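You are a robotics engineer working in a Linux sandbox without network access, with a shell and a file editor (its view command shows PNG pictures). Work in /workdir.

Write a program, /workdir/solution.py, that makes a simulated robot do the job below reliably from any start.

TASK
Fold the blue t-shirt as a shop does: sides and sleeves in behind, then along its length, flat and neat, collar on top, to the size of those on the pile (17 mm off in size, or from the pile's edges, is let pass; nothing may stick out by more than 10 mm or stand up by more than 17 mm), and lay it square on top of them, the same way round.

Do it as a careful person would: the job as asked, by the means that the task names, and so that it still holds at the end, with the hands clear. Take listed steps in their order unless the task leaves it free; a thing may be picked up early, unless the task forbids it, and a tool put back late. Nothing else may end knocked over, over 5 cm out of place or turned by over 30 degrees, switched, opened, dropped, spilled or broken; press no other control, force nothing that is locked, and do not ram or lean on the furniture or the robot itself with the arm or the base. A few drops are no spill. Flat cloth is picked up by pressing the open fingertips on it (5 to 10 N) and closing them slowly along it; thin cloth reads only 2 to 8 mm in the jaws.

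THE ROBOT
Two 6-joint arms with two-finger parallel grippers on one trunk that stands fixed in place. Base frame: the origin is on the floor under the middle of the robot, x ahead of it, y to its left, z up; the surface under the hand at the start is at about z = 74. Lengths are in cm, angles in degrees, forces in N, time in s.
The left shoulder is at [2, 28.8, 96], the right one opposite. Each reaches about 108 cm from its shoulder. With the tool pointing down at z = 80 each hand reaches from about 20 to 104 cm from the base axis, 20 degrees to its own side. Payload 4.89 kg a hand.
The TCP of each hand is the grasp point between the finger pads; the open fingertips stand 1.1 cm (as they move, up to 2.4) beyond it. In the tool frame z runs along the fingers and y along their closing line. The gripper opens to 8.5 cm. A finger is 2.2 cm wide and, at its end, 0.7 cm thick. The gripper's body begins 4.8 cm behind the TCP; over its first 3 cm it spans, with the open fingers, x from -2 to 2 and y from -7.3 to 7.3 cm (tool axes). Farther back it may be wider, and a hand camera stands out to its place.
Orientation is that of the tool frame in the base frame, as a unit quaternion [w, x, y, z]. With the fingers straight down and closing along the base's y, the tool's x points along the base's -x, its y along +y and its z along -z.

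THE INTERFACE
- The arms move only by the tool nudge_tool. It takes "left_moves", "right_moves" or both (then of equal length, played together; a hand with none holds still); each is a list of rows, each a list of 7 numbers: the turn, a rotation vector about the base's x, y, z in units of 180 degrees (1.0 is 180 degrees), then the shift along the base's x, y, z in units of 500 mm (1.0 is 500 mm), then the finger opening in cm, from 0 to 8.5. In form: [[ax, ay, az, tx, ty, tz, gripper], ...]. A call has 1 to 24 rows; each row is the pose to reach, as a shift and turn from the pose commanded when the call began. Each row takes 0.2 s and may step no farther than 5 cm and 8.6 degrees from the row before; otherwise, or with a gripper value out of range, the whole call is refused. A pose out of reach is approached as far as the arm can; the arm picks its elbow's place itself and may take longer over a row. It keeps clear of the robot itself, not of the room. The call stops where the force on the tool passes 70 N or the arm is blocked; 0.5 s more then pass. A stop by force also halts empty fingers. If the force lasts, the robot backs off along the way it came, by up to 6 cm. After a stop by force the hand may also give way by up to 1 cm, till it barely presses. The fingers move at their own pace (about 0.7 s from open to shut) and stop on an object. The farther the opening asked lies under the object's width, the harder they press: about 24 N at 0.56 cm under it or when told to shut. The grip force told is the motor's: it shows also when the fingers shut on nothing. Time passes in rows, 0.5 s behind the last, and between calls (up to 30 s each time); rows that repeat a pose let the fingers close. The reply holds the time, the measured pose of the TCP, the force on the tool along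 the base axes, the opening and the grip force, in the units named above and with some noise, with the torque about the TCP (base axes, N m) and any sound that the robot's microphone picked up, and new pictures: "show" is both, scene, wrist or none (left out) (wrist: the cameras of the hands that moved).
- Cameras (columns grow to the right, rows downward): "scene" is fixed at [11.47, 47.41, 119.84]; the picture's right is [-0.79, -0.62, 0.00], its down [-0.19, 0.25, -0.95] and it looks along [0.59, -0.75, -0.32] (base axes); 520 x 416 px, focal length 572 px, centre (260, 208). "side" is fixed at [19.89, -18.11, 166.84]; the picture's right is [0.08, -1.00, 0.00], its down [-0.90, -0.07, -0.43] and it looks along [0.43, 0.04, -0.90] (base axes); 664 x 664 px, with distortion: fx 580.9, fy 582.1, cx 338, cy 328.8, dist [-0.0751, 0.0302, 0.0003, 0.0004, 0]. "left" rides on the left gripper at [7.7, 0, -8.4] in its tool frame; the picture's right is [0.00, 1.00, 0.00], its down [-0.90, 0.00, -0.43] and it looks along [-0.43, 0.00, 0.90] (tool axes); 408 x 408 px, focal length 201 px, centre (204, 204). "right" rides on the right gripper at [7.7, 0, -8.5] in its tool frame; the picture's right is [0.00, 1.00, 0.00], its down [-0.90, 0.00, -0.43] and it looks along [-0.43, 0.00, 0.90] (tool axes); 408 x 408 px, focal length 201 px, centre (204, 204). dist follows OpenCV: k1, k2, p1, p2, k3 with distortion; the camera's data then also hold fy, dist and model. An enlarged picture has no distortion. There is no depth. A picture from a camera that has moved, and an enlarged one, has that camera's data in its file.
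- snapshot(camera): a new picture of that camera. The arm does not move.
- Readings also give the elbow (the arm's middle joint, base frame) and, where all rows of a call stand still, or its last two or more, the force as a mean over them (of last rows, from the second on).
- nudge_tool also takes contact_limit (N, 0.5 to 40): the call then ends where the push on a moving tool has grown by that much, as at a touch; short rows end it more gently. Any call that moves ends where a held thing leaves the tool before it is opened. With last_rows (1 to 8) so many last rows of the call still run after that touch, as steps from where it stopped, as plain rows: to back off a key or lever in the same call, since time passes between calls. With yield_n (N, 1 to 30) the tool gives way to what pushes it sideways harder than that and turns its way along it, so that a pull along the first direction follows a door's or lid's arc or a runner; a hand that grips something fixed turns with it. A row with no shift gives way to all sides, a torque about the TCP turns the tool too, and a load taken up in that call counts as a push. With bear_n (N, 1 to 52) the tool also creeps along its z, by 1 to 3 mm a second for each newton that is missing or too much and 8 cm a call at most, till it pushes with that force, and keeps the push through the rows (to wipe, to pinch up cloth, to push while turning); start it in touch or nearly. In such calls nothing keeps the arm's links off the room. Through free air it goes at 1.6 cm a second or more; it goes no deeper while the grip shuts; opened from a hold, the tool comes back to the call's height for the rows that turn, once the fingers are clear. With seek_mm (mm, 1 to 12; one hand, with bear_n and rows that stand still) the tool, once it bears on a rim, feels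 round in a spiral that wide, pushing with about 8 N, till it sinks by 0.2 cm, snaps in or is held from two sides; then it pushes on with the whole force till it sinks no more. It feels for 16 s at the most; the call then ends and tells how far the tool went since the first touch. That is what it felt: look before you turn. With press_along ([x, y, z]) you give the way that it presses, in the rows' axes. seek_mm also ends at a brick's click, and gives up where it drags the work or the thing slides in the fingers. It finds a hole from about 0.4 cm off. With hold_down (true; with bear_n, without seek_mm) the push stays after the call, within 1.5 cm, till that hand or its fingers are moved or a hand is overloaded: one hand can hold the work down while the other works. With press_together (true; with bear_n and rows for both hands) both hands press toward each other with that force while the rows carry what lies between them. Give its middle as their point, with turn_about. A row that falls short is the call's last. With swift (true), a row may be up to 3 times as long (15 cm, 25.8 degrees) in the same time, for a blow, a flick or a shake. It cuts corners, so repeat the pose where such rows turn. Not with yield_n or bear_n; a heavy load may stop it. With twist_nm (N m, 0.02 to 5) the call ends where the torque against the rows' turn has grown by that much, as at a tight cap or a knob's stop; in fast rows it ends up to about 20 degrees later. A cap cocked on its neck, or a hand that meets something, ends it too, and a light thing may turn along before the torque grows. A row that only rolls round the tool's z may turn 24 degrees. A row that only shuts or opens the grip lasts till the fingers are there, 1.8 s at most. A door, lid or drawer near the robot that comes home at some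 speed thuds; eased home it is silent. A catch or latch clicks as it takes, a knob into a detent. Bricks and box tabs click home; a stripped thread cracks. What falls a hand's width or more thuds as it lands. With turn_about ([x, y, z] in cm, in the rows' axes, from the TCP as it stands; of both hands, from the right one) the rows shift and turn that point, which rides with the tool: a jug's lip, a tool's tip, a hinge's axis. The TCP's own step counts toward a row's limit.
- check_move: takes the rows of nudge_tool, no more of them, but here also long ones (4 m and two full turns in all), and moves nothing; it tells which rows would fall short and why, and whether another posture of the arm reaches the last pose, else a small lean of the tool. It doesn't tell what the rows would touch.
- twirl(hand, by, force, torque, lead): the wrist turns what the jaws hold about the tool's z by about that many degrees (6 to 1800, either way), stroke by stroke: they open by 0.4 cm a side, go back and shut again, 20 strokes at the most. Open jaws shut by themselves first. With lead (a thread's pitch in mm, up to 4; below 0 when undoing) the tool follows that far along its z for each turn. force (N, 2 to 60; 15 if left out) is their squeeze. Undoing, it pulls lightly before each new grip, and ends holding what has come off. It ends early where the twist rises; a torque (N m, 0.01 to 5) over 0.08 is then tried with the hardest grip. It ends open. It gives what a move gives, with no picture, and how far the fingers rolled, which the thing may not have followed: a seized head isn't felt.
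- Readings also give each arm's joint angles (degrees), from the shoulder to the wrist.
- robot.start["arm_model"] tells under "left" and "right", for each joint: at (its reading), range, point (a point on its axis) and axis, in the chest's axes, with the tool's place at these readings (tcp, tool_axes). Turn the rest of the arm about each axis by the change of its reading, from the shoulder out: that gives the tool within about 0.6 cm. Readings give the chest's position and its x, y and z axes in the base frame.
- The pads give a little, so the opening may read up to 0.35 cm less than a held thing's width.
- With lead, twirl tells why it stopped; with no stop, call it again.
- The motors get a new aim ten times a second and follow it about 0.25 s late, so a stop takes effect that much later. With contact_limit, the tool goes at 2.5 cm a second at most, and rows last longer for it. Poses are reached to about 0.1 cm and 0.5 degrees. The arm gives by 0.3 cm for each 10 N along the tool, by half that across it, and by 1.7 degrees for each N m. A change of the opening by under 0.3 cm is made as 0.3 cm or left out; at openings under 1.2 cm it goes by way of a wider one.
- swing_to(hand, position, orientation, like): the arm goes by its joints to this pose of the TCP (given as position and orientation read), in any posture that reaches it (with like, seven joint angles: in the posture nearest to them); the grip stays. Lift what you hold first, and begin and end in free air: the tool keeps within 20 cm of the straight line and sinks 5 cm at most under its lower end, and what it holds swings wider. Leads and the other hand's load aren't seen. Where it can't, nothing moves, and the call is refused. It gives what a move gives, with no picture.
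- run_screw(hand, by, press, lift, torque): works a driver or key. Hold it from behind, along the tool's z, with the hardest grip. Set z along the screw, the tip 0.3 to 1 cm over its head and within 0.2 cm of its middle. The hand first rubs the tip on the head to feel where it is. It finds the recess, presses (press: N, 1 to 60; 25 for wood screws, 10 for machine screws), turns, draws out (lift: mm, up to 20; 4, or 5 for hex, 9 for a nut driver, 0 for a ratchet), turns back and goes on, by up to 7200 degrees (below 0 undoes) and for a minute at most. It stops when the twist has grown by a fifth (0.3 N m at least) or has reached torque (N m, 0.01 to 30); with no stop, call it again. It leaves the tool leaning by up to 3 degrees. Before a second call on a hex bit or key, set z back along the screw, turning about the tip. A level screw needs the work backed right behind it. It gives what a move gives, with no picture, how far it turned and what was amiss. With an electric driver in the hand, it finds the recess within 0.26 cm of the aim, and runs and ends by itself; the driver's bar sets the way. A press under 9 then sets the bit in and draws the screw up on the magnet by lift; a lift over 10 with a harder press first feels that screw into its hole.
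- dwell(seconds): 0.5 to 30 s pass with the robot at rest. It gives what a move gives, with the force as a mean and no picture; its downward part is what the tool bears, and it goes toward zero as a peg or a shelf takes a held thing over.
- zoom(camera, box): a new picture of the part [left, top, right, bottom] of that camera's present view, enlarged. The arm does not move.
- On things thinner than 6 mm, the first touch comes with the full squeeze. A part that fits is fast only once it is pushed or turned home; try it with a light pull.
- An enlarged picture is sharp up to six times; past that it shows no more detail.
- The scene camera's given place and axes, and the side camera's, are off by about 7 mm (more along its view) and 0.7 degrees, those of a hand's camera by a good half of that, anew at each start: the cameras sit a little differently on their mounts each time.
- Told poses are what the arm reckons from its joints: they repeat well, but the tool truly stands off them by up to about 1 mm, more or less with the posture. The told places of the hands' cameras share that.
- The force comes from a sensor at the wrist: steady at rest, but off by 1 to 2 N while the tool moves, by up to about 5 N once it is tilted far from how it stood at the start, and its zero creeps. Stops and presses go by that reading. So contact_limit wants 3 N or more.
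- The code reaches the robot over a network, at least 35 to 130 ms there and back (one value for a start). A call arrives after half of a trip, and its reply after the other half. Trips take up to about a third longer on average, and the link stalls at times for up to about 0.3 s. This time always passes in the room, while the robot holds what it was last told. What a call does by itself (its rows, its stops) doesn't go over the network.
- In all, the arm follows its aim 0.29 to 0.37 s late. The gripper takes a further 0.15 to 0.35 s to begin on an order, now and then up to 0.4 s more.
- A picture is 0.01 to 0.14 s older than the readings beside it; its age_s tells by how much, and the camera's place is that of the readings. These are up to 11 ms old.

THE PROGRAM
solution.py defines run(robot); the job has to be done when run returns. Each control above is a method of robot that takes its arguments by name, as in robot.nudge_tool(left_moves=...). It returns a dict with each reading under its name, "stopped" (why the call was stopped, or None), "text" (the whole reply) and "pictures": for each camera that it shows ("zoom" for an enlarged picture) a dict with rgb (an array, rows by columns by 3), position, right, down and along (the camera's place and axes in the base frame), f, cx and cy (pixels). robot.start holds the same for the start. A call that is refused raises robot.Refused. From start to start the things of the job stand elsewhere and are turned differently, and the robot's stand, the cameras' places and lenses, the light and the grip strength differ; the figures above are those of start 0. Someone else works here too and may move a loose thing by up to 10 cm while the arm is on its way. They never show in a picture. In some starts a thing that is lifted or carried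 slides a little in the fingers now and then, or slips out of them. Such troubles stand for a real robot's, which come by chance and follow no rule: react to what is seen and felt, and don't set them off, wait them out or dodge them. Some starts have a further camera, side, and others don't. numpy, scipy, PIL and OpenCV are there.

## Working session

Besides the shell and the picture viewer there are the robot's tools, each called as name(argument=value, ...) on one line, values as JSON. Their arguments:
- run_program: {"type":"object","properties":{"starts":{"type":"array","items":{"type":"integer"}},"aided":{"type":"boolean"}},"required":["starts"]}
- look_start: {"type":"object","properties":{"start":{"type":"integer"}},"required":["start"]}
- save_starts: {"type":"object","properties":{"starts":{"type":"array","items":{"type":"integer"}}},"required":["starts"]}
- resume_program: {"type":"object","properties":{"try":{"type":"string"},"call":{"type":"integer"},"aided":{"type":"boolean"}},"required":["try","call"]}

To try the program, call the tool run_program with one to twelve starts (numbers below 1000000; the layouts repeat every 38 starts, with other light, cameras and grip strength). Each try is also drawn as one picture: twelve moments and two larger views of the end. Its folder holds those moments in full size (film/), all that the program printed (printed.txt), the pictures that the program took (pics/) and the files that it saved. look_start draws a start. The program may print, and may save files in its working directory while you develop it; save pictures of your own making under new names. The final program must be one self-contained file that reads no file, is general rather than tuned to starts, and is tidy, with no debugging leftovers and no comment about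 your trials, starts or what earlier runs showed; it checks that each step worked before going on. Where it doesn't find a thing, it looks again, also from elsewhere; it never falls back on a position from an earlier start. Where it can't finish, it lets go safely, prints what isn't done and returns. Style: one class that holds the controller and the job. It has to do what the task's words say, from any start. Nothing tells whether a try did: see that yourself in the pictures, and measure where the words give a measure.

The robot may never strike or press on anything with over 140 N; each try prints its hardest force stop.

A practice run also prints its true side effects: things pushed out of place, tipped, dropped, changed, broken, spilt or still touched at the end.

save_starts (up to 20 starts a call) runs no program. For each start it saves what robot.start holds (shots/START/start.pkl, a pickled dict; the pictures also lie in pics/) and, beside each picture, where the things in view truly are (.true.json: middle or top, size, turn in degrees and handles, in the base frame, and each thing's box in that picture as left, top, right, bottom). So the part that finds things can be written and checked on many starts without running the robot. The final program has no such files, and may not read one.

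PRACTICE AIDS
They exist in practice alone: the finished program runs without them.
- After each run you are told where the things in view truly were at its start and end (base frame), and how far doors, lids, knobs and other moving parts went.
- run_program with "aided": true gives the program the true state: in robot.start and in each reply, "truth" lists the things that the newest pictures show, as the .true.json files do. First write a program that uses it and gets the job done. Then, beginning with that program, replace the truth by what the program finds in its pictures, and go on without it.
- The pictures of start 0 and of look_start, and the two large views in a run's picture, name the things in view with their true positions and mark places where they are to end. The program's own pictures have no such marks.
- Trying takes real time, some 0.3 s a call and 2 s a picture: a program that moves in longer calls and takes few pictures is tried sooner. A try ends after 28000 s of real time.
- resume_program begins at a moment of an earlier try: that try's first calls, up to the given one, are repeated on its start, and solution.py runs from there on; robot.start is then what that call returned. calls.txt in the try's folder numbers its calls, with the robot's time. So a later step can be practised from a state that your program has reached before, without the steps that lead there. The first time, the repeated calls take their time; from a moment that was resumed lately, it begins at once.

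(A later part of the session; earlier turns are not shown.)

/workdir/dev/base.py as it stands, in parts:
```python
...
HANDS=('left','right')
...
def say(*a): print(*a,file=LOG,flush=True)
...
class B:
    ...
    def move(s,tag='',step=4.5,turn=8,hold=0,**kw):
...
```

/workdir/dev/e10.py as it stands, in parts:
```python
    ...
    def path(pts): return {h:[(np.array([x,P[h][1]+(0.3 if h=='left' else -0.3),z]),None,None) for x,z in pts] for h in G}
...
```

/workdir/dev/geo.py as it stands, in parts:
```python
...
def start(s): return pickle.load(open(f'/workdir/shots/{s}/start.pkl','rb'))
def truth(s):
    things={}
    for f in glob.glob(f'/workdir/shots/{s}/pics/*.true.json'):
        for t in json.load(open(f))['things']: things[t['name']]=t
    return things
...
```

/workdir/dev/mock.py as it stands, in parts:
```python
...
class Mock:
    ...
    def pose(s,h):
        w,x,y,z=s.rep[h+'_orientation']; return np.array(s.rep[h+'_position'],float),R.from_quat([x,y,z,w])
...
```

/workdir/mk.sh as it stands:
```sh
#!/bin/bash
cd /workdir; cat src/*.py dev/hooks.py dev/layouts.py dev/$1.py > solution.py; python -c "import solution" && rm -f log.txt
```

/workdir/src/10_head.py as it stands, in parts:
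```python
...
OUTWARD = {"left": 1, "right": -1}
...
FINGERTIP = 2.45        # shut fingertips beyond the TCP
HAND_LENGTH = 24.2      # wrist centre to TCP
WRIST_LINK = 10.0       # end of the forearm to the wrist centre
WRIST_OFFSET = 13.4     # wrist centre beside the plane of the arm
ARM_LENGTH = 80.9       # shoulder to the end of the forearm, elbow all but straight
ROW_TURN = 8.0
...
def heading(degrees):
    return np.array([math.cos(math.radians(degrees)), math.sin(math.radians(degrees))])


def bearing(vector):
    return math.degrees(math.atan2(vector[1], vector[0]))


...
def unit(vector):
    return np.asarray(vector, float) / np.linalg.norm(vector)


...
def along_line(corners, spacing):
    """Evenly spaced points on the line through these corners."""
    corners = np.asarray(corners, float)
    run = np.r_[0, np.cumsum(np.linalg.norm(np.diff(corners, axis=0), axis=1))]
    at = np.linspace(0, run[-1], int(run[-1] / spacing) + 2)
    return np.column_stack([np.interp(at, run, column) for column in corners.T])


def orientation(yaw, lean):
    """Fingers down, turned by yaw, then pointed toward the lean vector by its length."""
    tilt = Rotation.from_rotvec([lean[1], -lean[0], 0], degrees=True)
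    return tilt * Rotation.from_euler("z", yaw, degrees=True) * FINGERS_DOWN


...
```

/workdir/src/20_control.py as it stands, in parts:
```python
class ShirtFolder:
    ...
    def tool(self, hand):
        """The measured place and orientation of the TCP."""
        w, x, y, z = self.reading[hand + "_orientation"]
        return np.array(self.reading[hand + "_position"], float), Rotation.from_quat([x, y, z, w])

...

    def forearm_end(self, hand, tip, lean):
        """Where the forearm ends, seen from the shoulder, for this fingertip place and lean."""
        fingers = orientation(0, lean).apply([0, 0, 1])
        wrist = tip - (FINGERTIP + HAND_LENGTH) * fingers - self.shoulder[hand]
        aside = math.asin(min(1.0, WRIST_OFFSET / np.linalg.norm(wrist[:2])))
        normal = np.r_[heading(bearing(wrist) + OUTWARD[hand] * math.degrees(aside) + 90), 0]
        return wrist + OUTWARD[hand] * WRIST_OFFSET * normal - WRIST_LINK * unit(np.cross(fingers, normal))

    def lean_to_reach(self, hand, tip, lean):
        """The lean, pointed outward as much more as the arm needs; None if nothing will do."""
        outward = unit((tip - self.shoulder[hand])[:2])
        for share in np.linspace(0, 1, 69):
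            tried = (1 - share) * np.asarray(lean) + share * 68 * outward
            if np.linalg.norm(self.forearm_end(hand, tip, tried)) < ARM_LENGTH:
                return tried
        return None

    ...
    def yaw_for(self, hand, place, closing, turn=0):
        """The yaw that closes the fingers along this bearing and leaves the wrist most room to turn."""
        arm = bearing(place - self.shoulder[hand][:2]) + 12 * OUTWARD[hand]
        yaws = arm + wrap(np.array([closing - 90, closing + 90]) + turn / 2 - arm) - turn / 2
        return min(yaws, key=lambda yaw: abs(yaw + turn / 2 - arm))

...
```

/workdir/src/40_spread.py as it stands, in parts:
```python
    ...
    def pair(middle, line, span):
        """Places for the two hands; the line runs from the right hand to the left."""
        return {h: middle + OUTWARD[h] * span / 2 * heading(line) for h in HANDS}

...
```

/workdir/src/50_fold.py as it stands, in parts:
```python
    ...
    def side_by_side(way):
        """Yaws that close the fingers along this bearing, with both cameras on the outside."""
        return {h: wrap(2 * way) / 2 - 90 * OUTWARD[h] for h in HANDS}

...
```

View /workdir/out/a.png

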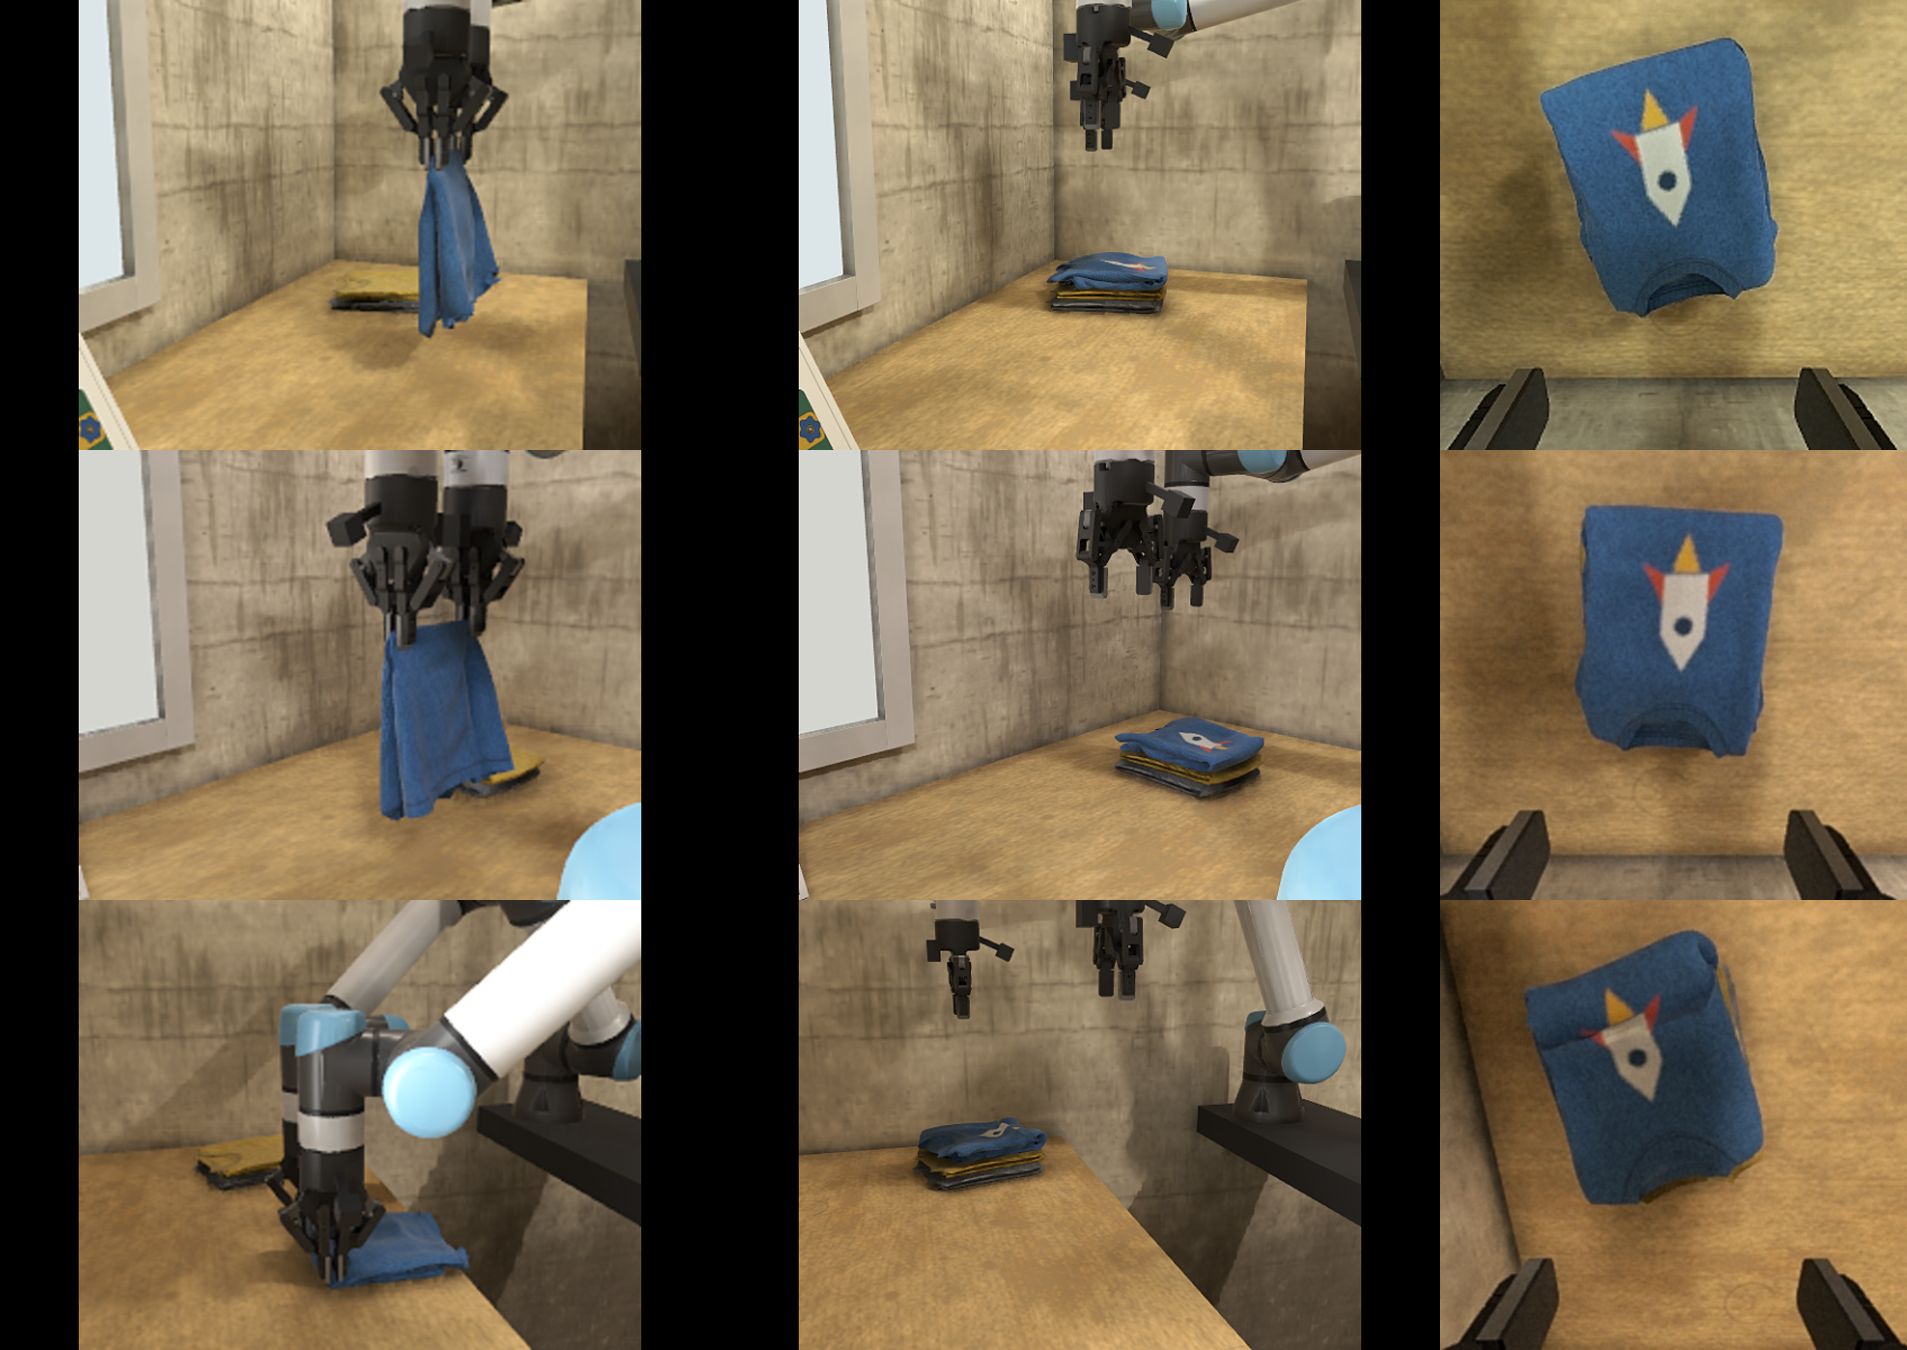

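```bash
cd /workdir; python - <<'E'
import sys; sys.path[:0]=['/workdir/dev']
from geo import *
m=start(0)['arm_model']['left']
for k in m: print(k,np.round(m[k],2).tolist())
print(truth(0)['blue t-shirt'].keys(), truth(0)['folded yellow t-shirt'])
E
grep -A4 "def ok" dev/base.py
cat > dev/x4.py <<'E'
@guarded
def run(robot):
    import pickle
    f=ShirtFolder(robot); f.move({'left':[dict(xy=(55,20),z=105,yaw=0,lean=0)],'right':[dict(xy=(55,-20),z=105,yaw=0,lean=0)]})
    rng=np.random.default_rng(int(robot.start['left_position'][0]*100)); out=[]
    for i in range(400):
        kind=i%4
        if kind<2:   # side by side
            mid=np.array([rng.uniform(27,75),rng.uniform(-52,5)]); way=rng.uniform(-33,33); span=rng.uniform(11,15); z=rng.uniform(75,103)
            lean=rng.uniform(0,45)*heading(way)+(0,rng.uniform(-20,5)); sp=rng.uniform(0,10)
            P=f.pair(mid,way+90,span); Y=f.side_by_side(way); Ln={'left':lean-sp*heading(way+90),'right':lean}
        else:
            line=rng.choice([0,180])+rng.uniform(-18,18); span=rng.uniform(24,34); z=rng.choice([75,rng.uniform(75,118)])
            mid=np.array([rng.uniform(40,75),rng.uniform(-22,22)]); P=f.pair(mid,line,span)
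            Y={h:f.yaw_for(h,P[h],line+90) for h in HANDS}; l=rng.uniform(-35,35)*heading(90)*(kind==3); Ln={h:l for h in HANDS}
        try: poses={h:f.pose(h,np.r_[P[h],z,Y[h],Ln[h],0]) for h in HANDS}
        except RuntimeError: continue
        o={}
        for h in HANDS:
            p,q=f.tool(h); o[h+'_moves']=[[*((poses[h][1]*q.inv()).as_rotvec()/np.pi).tolist(),*((poses[h][0]-p)/50).tolist(),1.0]]
        r=robot.check_move(**o)
        if i<6: say(r)
        out.append((kind,{h:(np.r_[P[h],z],Y[h],f.lean_to_reach(h,np.r_[P[h],z],Ln[h])) for h in HANDS},r['text']))
    pickle.dump(out,open('cm.pkl','wb'))
E
./mk.sh x4
```

```text
at [16.63, 7.55, 0.0, 89.36, 96.91, 89.99, 16.68]
range [[-170.0, 170.0], [-95.0, 112.0], [0.0, 0.0], [2.0, 164.0], [-66.0, 273.0], [-170.0, 170.0], [-175.0, 175.0]]
point [[6.0, 42.0, 0.0], [2.05, 28.78, 0.0], [2.05, 28.78, 0.0], [11.15, 39.73, 42.13], [48.44, 28.6, 37.42], [44.8, 16.43, 37.42], [54.38, 13.56, 27.42]]
axis [[0.0, 0.0, -1.0], [0.29, 0.96, 0.0], [0.0, 0.0, 0.0], [0.29, 0.96, 0.0], [-0.29, -0.96, 0.0], [0.96, -0.29, 0.0], [-0.0, 0.0, 1.0]]
    def ok(s,**T):
        a={h+'_moves':[[*((R*s.rot[h].inv()).as_rotvec()/np.pi).tolist(),*((np.asarray(p)-s.pos[h])/50).tolist(),float(g)]] for h,(p,R,g) in T.items()}
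        t=s.r.check_move(**a)['text']; return 'every row is in reach' in tTraceback (most recent call last):
  File "<stdin>", line 4, in <module>
    return _wrapfunc(a, 'round', decimals=decimals, out=out)
    return _wrapit(obj, method, *args, **kwds)
    result = getattr(arr, method)(*args, **kwds)
numpy._core._exceptions._UFuncOutputCastingError: Cannot cast ufunc 'multiply' output from dtype('float64') to dtype('bool') with casting rule 'same_kind'
```

run_program(starts=[0,2], aided=true)

```text
start 0: the program ran to its end; ended at 45 s after 401 calls; force stops 0; side effects: none; picture: runs/022_start0/film.png
truly, at the start (base frame, cm): blue t-shirt middle [57.9, -10.0, 76.6], its own corners (two of the hem, then the upper outer ends) [[59.6, -10.8, 74.1], [56.6, -4.8, 74.1], [54.7, -1.1, 74.5], [64.0, -17.8, 74.1]], the middle of its top edge [58.6, 1.5, 74.1], 24% lying open; folded yellow t-shirt middle [52.7, -51.0, 77.1], turned -62.0 degrees; folded grey t-shirt middle [53.4, -50.6, 75.0], turned -64.0 degrees; worn drive wheel middle [45.5, 25.0, 74.8], turned -90.0 degrees; scrap tray middle [62.5, 29.0, 75.1], turned -94.0 degrees; new drive wheel middle [49.5, 32.0, 74.8], turned -90.0 degrees
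truly, at the end (base frame, cm): blue t-shirt middle [57.9, -10.0, 76.6], its own corners (two of the hem, then the upper outer ends) [[59.6, -10.8, 74.1], [56.6, -4.8, 74.1], [54.7, -1.1, 74.5], [64.0, -17.8, 74.1]], the middle of its top edge [58.6, 1.5, 74.1], 24% lying open; worn drive wheel middle [45.5, 25.0, 74.8], turned -90.0 degrees; scrap tray middle [62.5, 29.0, 75.1], turned -94.0 degrees; new drive wheel middle [49.5, 32.0, 74.8], turned -90.0 degrees; folded yellow t-shirt middle [52.7, -51.0, 77.1], turned -62.0 degrees; folded grey t-shirt middle [53.4, -50.6, 75.0], turned -64.0 degrees; extruder leaflet middle [82.9, 45.0, 87.3], turned -90.0 degrees

start 2: the program ran to its end; ended at 63 s after 401 calls; force stops 0; side effects: none; picture: runs/022_start2/film.png
truly, at the start (base frame, cm): blue t-shirt middle [49.7, -1.8, 76.6], its own corners (two of the hem, then the upper outer ends) [[51.6, -1.6, 74.1], [46.1, 2.2, 74.1], [42.6, 4.5, 74.5], [58.8, -5.6, 74.1]], the middle of its top edge [44.8, 8.7, 74.1], 24% lying open; folded yellow t-shirt middle [54.2, -45.6, 77.1], turned -88.0 degrees; folded grey t-shirt middle [55.2, -45.1, 75.0], turned -91.0 degrees; scrap tray middle [47.5, 39.0, 75.1], turned -94.0 degrees; worn drive wheel middle [30.5, 35.0, 74.8], turned -90.0 degrees; new drive wheel middle [34.5, 42.0, 74.8], turned -90.0 degrees
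truly, at the end (base frame, cm): blue t-shirt middle [49.7, -1.8, 76.6], its own corners (two of the hem, then the upper outer ends) [[51.6, -1.6, 74.1], [46.1, 2.2, 74.1], [42.6, 4.5, 74.5], [58.8, -5.6, 74.1]], the middle of its top edge [44.8, 8.7, 74.1], 24% lying open; scrap tray middle [47.5, 39.0, 75.1], turned -94.0 degrees; folded yellow t-shirt middle [54.2, -45.6, 77.1], turned -88.0 degrees; folded grey t-shirt middle [55.2, -45.1, 75.0], turned -91.0 degrees; worn drive wheel middle [30.5, 35.0, 74.8], turned -90.0 degrees; new drive wheel middle [34.5, 42.0, 74.8], turned -90.0 degrees; extruder leaflet middle [67.9, 55.0, 87.3], turned -90.0 degrees
```

```bash
cd /workdir; cut -c1-420 runs/022_start0/log.txt
```

```text
{'stopped': None, 'text': 'every row is in reach', 'every row is in reach': '', 'truth': [{'name': 'blue t-shirt', 'centre': [57.9, -10.0, 76.6], 'corners': [[47.0, -5.7, 74.5], [51.1, -17.5, 77.1], [67.2, -19.8, 74.7], [62.0, 0.7, 74.8]], 'top_z': 81.3, 'own_corners': [[59.6, -10.8, 74.1], [56.6, -4.8, 74.1], [54.7, -1.1, 74.5], [64.0, -17.8, 74.1]], 'lies_open': 0.24, 'neck': [58.6, 1.5, 74.1]}, {'name': 'worn driv
{'stopped': None, 'text': 'every row is in reach', 'every row is in reach': '', 'truth': [{'name': 'blue t-shirt', 'centre': [57.9, -10.0, 76.6], 'corners': [[47.0, -5.7, 74.5], [51.1, -17.5, 77.1], [67.2, -19.8, 74.7], [62.0, 0.7, 74.8]], 'top_z': 81.3, 'own_corners': [[59.6, -10.8, 74.1], [56.6, -4.8, 74.1], [54.7, -1.1, 74.5], [64.0, -17.8, 74.1]], 'lies_open': 0.24, 'neck': [58.6, 1.5, 74.1]}, {'name': 'worn driv
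{'stopped': None, 'text': 'every row is in reach', 'every row is in reach': '', 'truth': [{'name': 'blue t-shirt', 'centre': [57.9, -10.0, 76.6], 'corners': [[47.0, -5.7, 74.5], [51.1, -17.5, 77.1], [67.2, -19.8, 74.7], [62.0, 0.7, 74.8]], 'top_z': 81.3, 'own_corners': [[59.6, -10.8, 74.1], [56.6, -4.8, 74.1], [54.7, -1.1, 74.5], [64.0, -17.8, 74.1]], 'lies_open': 0.24, 'neck': [58.6, 1.5, 74.1]}, {'name': 'worn driv
{'stopped': None, 'text': 'every row is in reach', 'every row is in reach': '', 'truth': [{'name': 'blue t-shirt', 'centre': [57.9, -10.0, 76.6], 'corners': [[47.0, -5.7, 74.5], [51.1, -17.5, 77.1], [67.2, -19.8, 74.7], [62.0, 0.7, 74.8]], 'top_z': 81.3, 'own_corners': [[59.6, -10.8, 74.1], [56.6, -4.8, 74.1], [54.7, -1.1, 74.5], [64.0, -17.8, 74.1]], 'lies_open': 0.24, 'neck': [58.6, 1.5, 74.1]}, {'name': 'worn driv
{'stopped': None, 'text': 'every row is in reach', 'every row is in reach': '', 'truth': [{'name': 'blue t-shirt', 'centre': [57.9, -10.0, 76.6], 'corners': [[47.0, -5.7, 74.5], [51.1, -17.5, 77.1], [67.2, -19.8, 74.7], [62.0, 0.7, 74.8]], 'top_z': 81.3, 'own_corners': [[59.6, -10.8, 74.1], [56.6, -4.8, 74.1], [54.7, -1.1, 74.5], [64.0, -17.8, 74.1]], 'lies_open': 0.24, 'neck': [58.6, 1.5, 74.1]}, {'name': 'worn driv
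{'stopped': None, 'text': 'every row is in reach', 'every row is in reach': '', 'truth': [{'name': 'blue t-shirt', 'centre': [57.9, -10.0, 76.6], 'corners': [[47.0, -5.7, 74.5], [51.1, -17.5, 77.1], [67.2, -19.8, 74.7], [62.0, 0.7, 74.8]], 'top_z': 81.3, 'own_corners': [[59.6, -10.8, 74.1], [56.6, -4.8, 74.1], [54.7, -1.1, 74.5], [64.0, -17.8, 74.1]], 'lies_open': 0.24, 'neck': [58.6, 1.5, 74.1]}, {'name': 'worn driv
```

```bash
cd /workdir; python - <<'E'
p='src/20_control.py'; s=open(p).read()
a=s.index('    def forearm_end'); b=s.index('    def lean_to_reach')
s=s[:a]+'''    def wrist(self, hand, tip, lean):
        """Seen from the shoulder: the forearm's end, the wrist's first joint and its centre."""
        fingers = pointing(lean)
        centre = tip - (FINGERTIP + HAND_LENGTH) * fingers - self.shoulder[hand]
        aside = math.asin(min(1.0, WRIST_OFFSET / np.linalg.norm(centre[:2])))
        normal = np.r_[heading(bearing(centre) + OUTWARD[hand] * math.degrees(aside) + 90), 0]
        joint = centre - WRIST_LINK * unit(np.cross(fingers, normal))
        return joint + OUTWARD[hand] * WRIST_OFFSET * normal, joint, centre

    def limb(self, hand, tip, lean):
        """Points along the middle of the forearm, the wrist and the hand."""
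        end, joint, centre = self.wrist(hand, tip, lean)
        reach = min(np.linalg.norm(end), ARM_LENGTH)
        along = (reach ** 2 + UPPER_ARM ** 2 - FOREARM ** 2) / (2 * reach)
        upward = unit((0, 0, 1) - unit(end) * unit(end)[2])
        elbow = along * unit(end) + math.sqrt(max(0, UPPER_ARM ** 2 - along ** 2)) * upward
        corners = [elbow, end, joint, centre, centre + (HAND_LENGTH - 8) * pointing(lean)]
        return self.shoulder[hand] + along_line(corners, 2)

'''+s[b:]
s=s.replace("np.linalg.norm(self.forearm_end(hand, tip, tried))","np.linalg.norm(self.wrist(hand, tip, tried)[0])")
open(p,'w').write(s)
p='src/10_head.py'; s=open(p).read()
s=s.replace('''def orientation(yaw, lean):''','''def pointing(lean):
    """The direction of fingers that lean from straight down toward this vector, by its length."""
    angle = math.radians(np.linalg.norm(lean))
    return np.r_[math.sin(angle) * heading(bearing(lean)), -math.cos(angle)]


def orientation(yaw, lean):''')
s=s.replace("ARM_LENGTH = 80.9 ","UPPER_ARM = 42.5\nFOREARM = 39.2\nARM_LENGTH = 80.9 ")
open(p,'w').write(s)
E
./mk.sh x4
cat > dev/t10.py <<'E'
import sys,re,glob,pickle; sys.path[:0]=['/workdir','/workdir/dev']
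import os; os.chdir('/tmp')
from solution import *; from geo import *
from scipy.spatial.distance import cdist
class Rb: start=start(0)
f=ShirtFolder(Rb); D=[]
for s in (0,2): D+=pickle.load(open(f'/workdir/runs/022_start{s}/cm.pkl','rb'))
import collections
print(collections.Counter((k<2,tuple(sorted(set(re.findall(r"row 1: ([^;]*);",t))))) for k,c,t in D))
for side in (True,False):
  rows=[]
  for k,c,t in D:
    if (k<2)!=side: continue
    L={h:f.limb(h,c[h][0],c[h][2]) for h in HANDS}
    d=cdist(L['left'],L['right']).min()
    body=min(np.linalg.norm(np.maximum(0,[L[h][15:,0]-0,np.abs(L[h][15:,1])-30,L[h][15:,2]-96]),axis=0).min() for h in HANDS)
    rows.append((d,body,'other arm' in t,"body" in t,'every row' in t))
  R=np.array(rows,float)
  print('side' if side else 'line')
  print(' gap  ',[(b,int((R[(R[:,0]//1==b),2]).sum()),int((R[:,0]//1==b).sum())) for b in range(6,22)])
  print(' body ',[(b,int((R[(R[:,1]//2==b/2),3]).sum()),int((R[:,1]//2==b/2).sum())) for b in range(2,36,2)])
E
python dev/t10.py
```

```text
Counter({(False, ()): 392, (True, ()): 360, (True, ("the arm would meet the robot's body",)): 18, (True, ('the arm would meet the other arm', "the arm would meet the robot's body")): 15, (False, ('the arm would meet the other arm',)): 7, (True, ('the arm would meet the other arm',)): 6, (False, ("the arm would meet the robot's body",)): 1, (True, ('joint 6 at its end (1 is at the shoulder)', 'the arm would meet the other arm')): 1})
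side
 gap   [(6, 3, 3), (7, 3, 3), (8, 4, 7), (9, 1, 5), (10, 5, 14), (11, 0, 38), (12, 0, 77), (13, 0, 90), (14, 0, 87), (15, 0, 54), (16, 0, 13), (17, 0, 0), (18, 0, 2), (19, 0, 0), (20, 0, 1), (21, 0, 0)]
 body  [(2, 0, 0), (4, 2, 2), (6, 1, 2), (8, 3, 3), (10, 4, 4), (12, 1, 6), (14, 4, 6), (16, 3, 7), (18, 2, 11), (20, 4, 15), (22, 3, 20), (24, 3, 19), (26, 2, 17), (28, 0, 21), (30, 0, 26), (32, 0, 27), (34, 0, 21)]
line
 gap   [(6, 0, 0), (7, 0, 0), (8, 0, 1), (9, 1, 3), (10, 2, 3), (11, 0, 4), (12, 3, 4), (13, 0, 7), (14, 0, 6), (15, 0, 21), (16, 0, 39), (17, 0, 23), (18, 1, 41), (19, 0, 35), (20, 0, 50), (21, 0, 41)]
 body  [(2, 0, 0), (4, 0, 0), (6, 0, 0), (8, 0, 0), (10, 0, 0), (12, 0, 0), (14, 0, 0), (16, 0, 3), (18, 1, 5), (20, 0, 9), (22, 0, 14), (24, 0, 19), (26, 0, 17), (28, 0, 16), (30, 0, 16), (32, 0, 34), (34, 0, 22)]
```

```bash
cd /workdir; cat >> dev/t10.py <<'E'
import matplotlib; matplotlib.use('Agg')
E
sed -i '$d' dev/t10.py; cat > dev/t11.py <<'E'
exec(open('/workdir/dev/t10.py').read().split("import collections")[0])
R=[]
for k,c,t in D:
    for h in HANDS:
        m=re.search(h+r" hand[^\n]*",t); bad=bool(m and 'body' in m.group(0))
        e,j,w=f.wrist(h,c[h][0],c[h][2]); R.append((bad,np.linalg.norm(e),e[0]+2,np.hypot(*e[:2]),e[2],np.linalg.norm(c[h][2]),c[h][0][0],h=='left'))
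R=np.array(R,float); np.set_printoptions(suppress=True,precision=0,linewidth=150)
print([t for k,c,t in D if 'body' in t][0][:600])
B=R[R[:,0]>0]; print(B[np.argsort(-B[:,1])][:14]); G=R[R[:,0]==0]; print(G[np.argsort(G[:,1])][:14])
print([(b,int(R[R[:,1]//2==b/2,0].sum()),int((R[:,1]//2==b/2).sum())) for b in range(8,40,2)])
E
python dev/t11.py
```

```text
right hand would fall short: row 1 (row 1: the arm would meet the robot's body; short by 0.4 cm and 1.0 degrees; no clear posture reaches the last pose from here; it does with the tool turned by [-13.0, -5.0, -5.0] degrees about the base axes)
[[ 1. 31.  1. 11. 29. 40. 28.  0.]
 [ 1. 29. 13. 28. -3. 44. 26.  1.]
 [ 1. 25.  2.  2. 25. 26. 30.  0.]
 [ 1. 22.  3.  1. 22. 13. 24.  0.]
 [ 1. 18. 14. 15. -9. 50. 47.  0.]
 [ 1. 15. 13. 13.  7.  7. 35.  0.]
 [ 1. 15. 15. 14.  6. 41. 38.  0.]
 [ 1. 15. 15. 15.  0. 43. 36.  0.]
 [ 1. 14.  8.  7. 12. 47. 41.  0.]
 [ 1. 14. 11. 14.  3. 28. 43.  0.]
 [ 1. 14.  8. 10.  9. 23. 39.  0.]
 [ 1. 13. 15. 13.  1. 33. 29.  1.]
 [ 1. 12.  9.  8.  9. 35. 29.  0.]
 [ 1. 12.  0.  9.  8. 39. 32.  0.]]
[[ 0. 15. 13. 12. 10. 35. 42.  0.]
 [ 0. 15.  4.  6. 14. 20. 32.  0.]
 [ 0. 15. 10.  8. 13. 32. 37.  0.]
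 [ 0. 15. 16. 14.  6. 31. 42.  0.]
 [ 0. 16. 12. 10. 12.  4. 31.  0.]
 [ 0. 16. 14. 12. 11. 29. 41.  0.]
 [ 0. 16. 16. 14.  8. 35. 42.  0.]
 [ 0. 16. 11. 14.  8. 37. 45.  0.]
 [ 0. 16. 12. 14.  9. 42. 30.  0.]
 [ 0. 17. 18. 16.  4. 16. 30.  1.]
 [ 0. 17. 16. 15.  8. 15. 36.  0.]
 [ 0. 17. 17. 15.  7. 27. 42.  0.]
 [ 0. 17. 14. 12. 12. 29. 37.  0.]
 [ 0. 17.  9. 13. 11. 17. 36.  0.]]
[(8, 10, 10), (10, 7, 7), (12, 2, 2), (14, 5, 12), (16, 1, 9), (18, 0, 15), (20, 1, 26), (22, 0, 24), (24, 1, 19), (26, 0, 34), (28, 1, 33), (30, 1, 45), (32, 0, 30), (34, 0, 33), (36, 0, 46), (38, 0, 55)]
```

```bash
cd /workdir; ls; ls dev src runs 2>/dev/null | head -80; wc -l src/*.py; cat src/10_head.py src/20_control.py
```

```text
__pycache__
dev
lg.sh
mk.sh
out
pics
runs
shots
solution.py
src
start0
dev:
base.py
e1.py
e10.py
e11.py
e2.py
e3.py
e4.py
e5.py
e6.py
e7.py
e8.py
e9.py
geo.py
hooks.py
layouts.py
mock.py
mont.py
ov2.py
overview.py
seq.py
t1.py
t10.py
t11.py
t2.py
t3.py
t4.py
t5.py
t6.py
t7.py
t8.py
t9.py
top.py
x1.py
x2.py
x3.py
x4.py

runs:
003_start0
004_start0
004_start1
004_start13
005_start11
005_start12
005_start13
005_start17
005_start2
005_start20
005_start29
005_start30
005_start31
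005_start33
005_start35
005_start4
006_start2
007_start2
008_start2
009_start2
010_start2
011_start2
012_start2
013_start2
014_start2
015_start2
016_start2
017_start0
017_start13
017_start21
017_start30
017_start32
017_start9
018_start0
018_start13
018_start16
018_start2
018_start21
018_start23
018_start30
018_start32
  114 src/10_head.py
  146 src/20_control.py
  186 src/30_eyes.py
  174 src/40_spread.py
  110 src/50_fold.py
  730 total
"""Spread the blue t-shirt, fold it as a shop does and lay it on the pile.

Lengths are in cm and angles in degrees, in the base frame.  A hand's state is
the place of its shut fingertips, its yaw, its lean and its opening.
"""
import math

import cv2
import numpy as np
from scipy.spatial import cKDTree
from scipy.spatial.transform import Rotation

HANDS = ("left", "right")
OUTWARD = {"left": 1, "right": -1}
FINGERS_DOWN = Rotation.from_quat([0, 1, 0, 0])

# The arm.
FINGERTIP = 2.45        # shut fingertips beyond the TCP
HAND_LENGTH = 24.2      # wrist centre to TCP
WRIST_LINK = 10.0       # end of the forearm to the wrist centre
WRIST_OFFSET = 13.4     # wrist centre beside the plane of the arm
UPPER_ARM = 42.5
FOREARM = 39.2
ARM_LENGTH = 80.9       # shoulder to the end of the forearm, elbow all but straight
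ROW_TURN = 8.0
OPEN = 8.5
CLOTH_IN_JAWS = 0.1     # shut jaws that read more than this hold cloth

# The flat shirt, in its own frame: u from the hem toward the collar, v from the middle line.
LENGTH = 43.5
HALF_WIDTH = 15.2
ARMPIT = 25.7
SHOULDER_LINE = [(39, 12), (40.5, 9.5), (43.5, 4.5), (42.7, 0)]


def heading(degrees):
    return np.array([math.cos(math.radians(degrees)), math.sin(math.radians(degrees))])


def bearing(vector):
    return math.degrees(math.atan2(vector[1], vector[0]))


def wrap(degrees):
    return (degrees + 180) % 360 - 180


def unit(vector):
    return np.asarray(vector, float) / np.linalg.norm(vector)


def axes(degrees):
    """Rows: the direction with this bearing and the direction to its left."""
    return np.array([heading(degrees), heading(degrees + 90)])


def along_line(corners, spacing):
    """Evenly spaced points on the line through these corners."""
    corners = np.asarray(corners, float)
    run = np.r_[0, np.cumsum(np.linalg.norm(np.diff(corners, axis=0), axis=1))]
    at = np.linspace(0, run[-1], int(run[-1] / spacing) + 2)
    return np.column_stack([np.interp(at, run, column) for column in corners.T])


def pointing(lean):
    """The direction of fingers that lean from straight down toward this vector, by its length."""
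    angle = math.radians(np.linalg.norm(lean))
    return np.r_[math.sin(angle) * heading(bearing(lean)), -math.cos(angle)]


def orientation(yaw, lean):
    """Fingers down, turned by yaw, then pointed toward the lean vector by its length."""
    tilt = Rotation.from_rotvec([lean[1], -lean[0], 0], degrees=True)
    return tilt * Rotation.from_euler("z", yaw, degrees=True) * FINGERS_DOWN


def to_plane(picture, pixels, z):
    """Where the rays through these pixels meet the level z."""
    pixels = np.asarray(pixels, float) + 0.5
    rays = (np.outer(pixels[:, 0] - picture["cx"], picture["right"])
            + np.outer(pixels[:, 1] - picture["cy"], picture["down"])
            + picture["f"] * np.asarray(picture["along"]))
    eye = np.asarray(picture["position"], float)
    return eye[:2] + rays[:, :2] * ((z - eye[2]) / np.minimum(rays[:, 2:], -1.0))


def to_pixels(picture, points):
    """Where these points in space lie in the picture."""
    rays = np.asarray(points, float) - picture["position"]
    depth = np.maximum(rays @ picture["along"], 1e-3)
    return np.stack([picture["cx"] + picture["f"] * (rays @ picture["right"]) / depth,
                     picture["cy"] + picture["f"] * (rays @ picture["down"]) / depth], -1) - 0.5


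def area(outline):
    return cv2.contourArea(outline.astype(np.float32))


def centroid(outline):
    moments = cv2.moments(outline.astype(np.float32))
    return np.array([moments["m10"], moments["m01"]]) / moments["m00"]


def depth_inside(outline, point):
    return cv2.pointPolygonTest(outline.astype(np.float32), (float(point[0]), float(point[1])), True)


def body_pattern(sides=(1, -1)):
    """Points on the flat shirt's neck, and on its shoulder and seam at these sides."""
    top = along_line(SHOULDER_LINE, 0.8)
    half = np.r_[along_line([(6, HALF_WIDTH), (20, HALF_WIDTH)], 1), top]
    return np.concatenate([(half if side in sides else top[top[:, 1] < 7]) * (1, side) for side in (1, -1)])


class ShirtFolder:
    def __init__(self, robot):
        self.robot = robot
        self.reading = robot.start
        self.table = 74.0
        chest = np.array(robot.start["chest position"])
        self.shoulder = {h: chest + robot.start["arm_model"][h]["point"][0] for h in HANDS}
        self.state = {h: self.measured(h, robot.start[h + "_grip_width"]) for h in HANDS}
        self.lookouts = np.array([(35.0, -62.0), (80.0, 25.0)])     # where a hand may go to look
        self.shirt = np.array([58.0, -5.0])                         # where the shirt is thought to be
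        self.front = self.back = self.left_end = self.right_wall = None
        self.pile = None

    # ------------------------------------------------------------ controller

    def tool(self, hand):
        """The measured place and orientation of the TCP."""
        w, x, y, z = self.reading[hand + "_orientation"]
        return np.array(self.reading[hand + "_position"], float), Rotation.from_quat([x, y, z, w])

    def measured(self, hand, opening):
        """The hand's state as read: x, y, z, yaw, lean x, lean y, opening."""
        place, turn = self.tool(hand)
        fingers = turn.apply([0, 0, 1])
        lean = math.degrees(math.acos(min(1.0, -fingers[2]))) * heading(bearing(fingers))
        yaw = (orientation(0, lean).inv() * turn).as_rotvec(degrees=True)[2]
        arm = bearing(place - self.shoulder[hand])
        return np.r_[place + FINGERTIP * fingers, arm + wrap(-yaw - arm), lean, min(opening, OPEN)]

    def wrist(self, hand, tip, lean):
        """Seen from the shoulder: the forearm's end, the wrist's first joint and its centre."""
        fingers = pointing(lean)
        centre = tip - (FINGERTIP + HAND_LENGTH) * fingers - self.shoulder[hand]
        aside = math.asin(min(1.0, WRIST_OFFSET / np.linalg.norm(centre[:2])))
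        normal = np.r_[heading(bearing(centre) + OUTWARD[hand] * math.degrees(aside) + 90), 0]
        joint = centre - WRIST_LINK * unit(np.cross(fingers, normal))
        return joint + OUTWARD[hand] * WRIST_OFFSET * normal, joint, centre

    def limb(self, hand, tip, lean):
        """Points along the middle of the forearm, the wrist and the hand."""
        end, joint, centre = self.wrist(hand, tip, lean)
        reach = min(np.linalg.norm(end), ARM_LENGTH)
        along = (reach ** 2 + UPPER_ARM ** 2 - FOREARM ** 2) / (2 * reach)
        upward = unit((0, 0, 1) - unit(end) * unit(end)[2])
        elbow = along * unit(end) + math.sqrt(max(0, UPPER_ARM ** 2 - along ** 2)) * upward
        corners = [elbow, end, joint, centre, centre + (HAND_LENGTH - 8) * pointing(lean)]
        return self.shoulder[hand] + along_line(corners, 2)

    def lean_to_reach(self, hand, tip, lean):
        """The lean, pointed outward as much more as the arm needs; None if nothing will do."""
        outward = unit((tip - self.shoulder[hand])[:2])
        for share in np.linspace(0, 1, 69):
            tried = (1 - share) * np.asarray(lean) + share * 68 * outward
            if np.linalg.norm(self.wrist(hand, tip, tried)[0]) < ARM_LENGTH:
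                return tried
        return None

    def pose(self, hand, state):
        lean = self.lean_to_reach(hand, state[:3], state[4:6])
        if lean is None:
            raise RuntimeError(f"a place is out of the {hand} arm's reach")
        turn = orientation(state[3], lean)
        return state[:3] - FINGERTIP * turn.apply([0, 0, 1]), turn

    def plan(self, paths, step):
        """Rows (place, turn, opening) for each hand, through its waypoints in step with the other."""
        states = {h: self.state[h] for h in paths}
        last = {h: self.tool(h) for h in paths}
        rows = {h: [] for h in paths}
        for index in range(max(map(len, paths.values()))):
            goals = {h: self.changed(states[h], **path[min(index, len(path) - 1)]) for h, path in paths.items()}
            count = max(math.ceil(max(np.linalg.norm((goals[h] - states[h])[:3]) / step,
                                      np.linalg.norm((goals[h] - states[h])[3:6]) / ROW_TURN, 0.5)) for h in paths)
            for share in np.arange(1, count + 1) / count:
                poses = {h: self.pose(h, states[h] + share * (goals[h] - states[h])) for h in paths}
                shifts = {h: poses[h][0] - last[h][0] for h in paths}
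                turns = {h: (poses[h][1] * last[h][1].inv()).as_rotvec(degrees=True) for h in paths}
                parts = max(math.ceil(max(np.linalg.norm(shifts[h]) / 4.9, np.linalg.norm(turns[h]) / 8.5, 0.5))
                            for h in paths)
                for h in paths:
                    rows[h] += [(last[h][0] + part * shifts[h],
                                 Rotation.from_rotvec(part * turns[h], degrees=True) * last[h][1], goals[h][6])
                                for part in np.arange(1, parts + 1) / parts]
                last = poses
            states = goals
        return rows, states

    @staticmethod
    def changed(state, xy=None, z=None, by=None, yaw=None, lean=None, opening=None):
        state = state.copy()
        for part, value in ((slice(0, 2), xy), (2, z), (3, yaw), (slice(4, 6), lean), (6, opening)):
            if value is not None:
                state[part] = value
        if by is not None:
            state[:len(by)] += by
        return state

    def move(self, paths, step=4.5, **options):
        """Take the hands through their waypoints; tell whether they arrived."""
        rows, goals = self.plan(paths, step)
        total = len(next(iter(rows.values())))
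        calls = math.ceil(total / 24)
        for call in range(calls):
            part = slice(call * total // calls, (call + 1) * total // calls)
            self.send({h: rows[h][part] for h in rows}, **options)
            if self.reading["stopped"] or any(
                    np.linalg.norm(self.tool(h)[0] - rows[h][part][-1][0]) > 1.5 for h in rows):
                self.state.update({h: self.measured(h, rows[h][part][-1][2]) for h in rows})
                return False
        self.state.update(goals)
        return True

    def send(self, rows, **options):
        for hand, poses in rows.items():
            place, turn = self.tool(hand)
            options[hand + "_moves"] = [
                [*((q * turn.inv()).as_rotvec() / np.pi).tolist(), *((p - place) / 50).tolist(), float(opening)]
                for p, q, opening in poses]
        self.reading = self.robot.nudge_tool(**options)

    def holds(self, hand):
        return self.state[hand][6] == 0 and self.reading[hand + "_grip_width"] > CLOTH_IN_JAWS

    def yaw_for(self, hand, place, closing, turn=0):
        """The yaw that closes the fingers along this bearing and leaves the wrist most room to turn."""
        arm = bearing(place - self.shoulder[hand][:2]) + 12 * OUTWARD[hand]
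        yaws = arm + wrap(np.array([closing - 90, closing + 90]) + turn / 2 - arm) - turn / 2
        return min(yaws, key=lambda yaw: abs(yaw + turn / 2 - arm))

    def pinch(self, places, yaws, opening=3.5, thickness=0.4):
        """Press the open fingertips on the cloth and shut them; tell whether every hand holds it."""
        paths = {h: [dict(xy=places[h], z=self.table + 10, yaw=yaws[h], lean=0, opening=opening),
                     dict(z=self.table + thickness)] for h in places}
        if not self.move(paths):
            return False
        self.send({h: [(*self.tool(h), gap) for gap in (opening, opening, 0, 0, 0)] for h in places}, bear_n=7)
        for hand in places:
            self.state[hand][[2, 6]] = self.measured(hand, 0)[[2, 6]]
        return all(self.holds(h) for h in places)

    def let_go(self, hands=HANDS, onward=(0, 0), opening=2.0):
        """Open the fingers a little and draw them off the cloth, onward and up."""
        self.move({h: [dict(opening=opening)] for h in hands})
        onward = np.asarray(onward, float)
        self.move({h: [dict(by=(*2 * onward, 2)), dict(by=(*onward, 9))] for h in hands})
```

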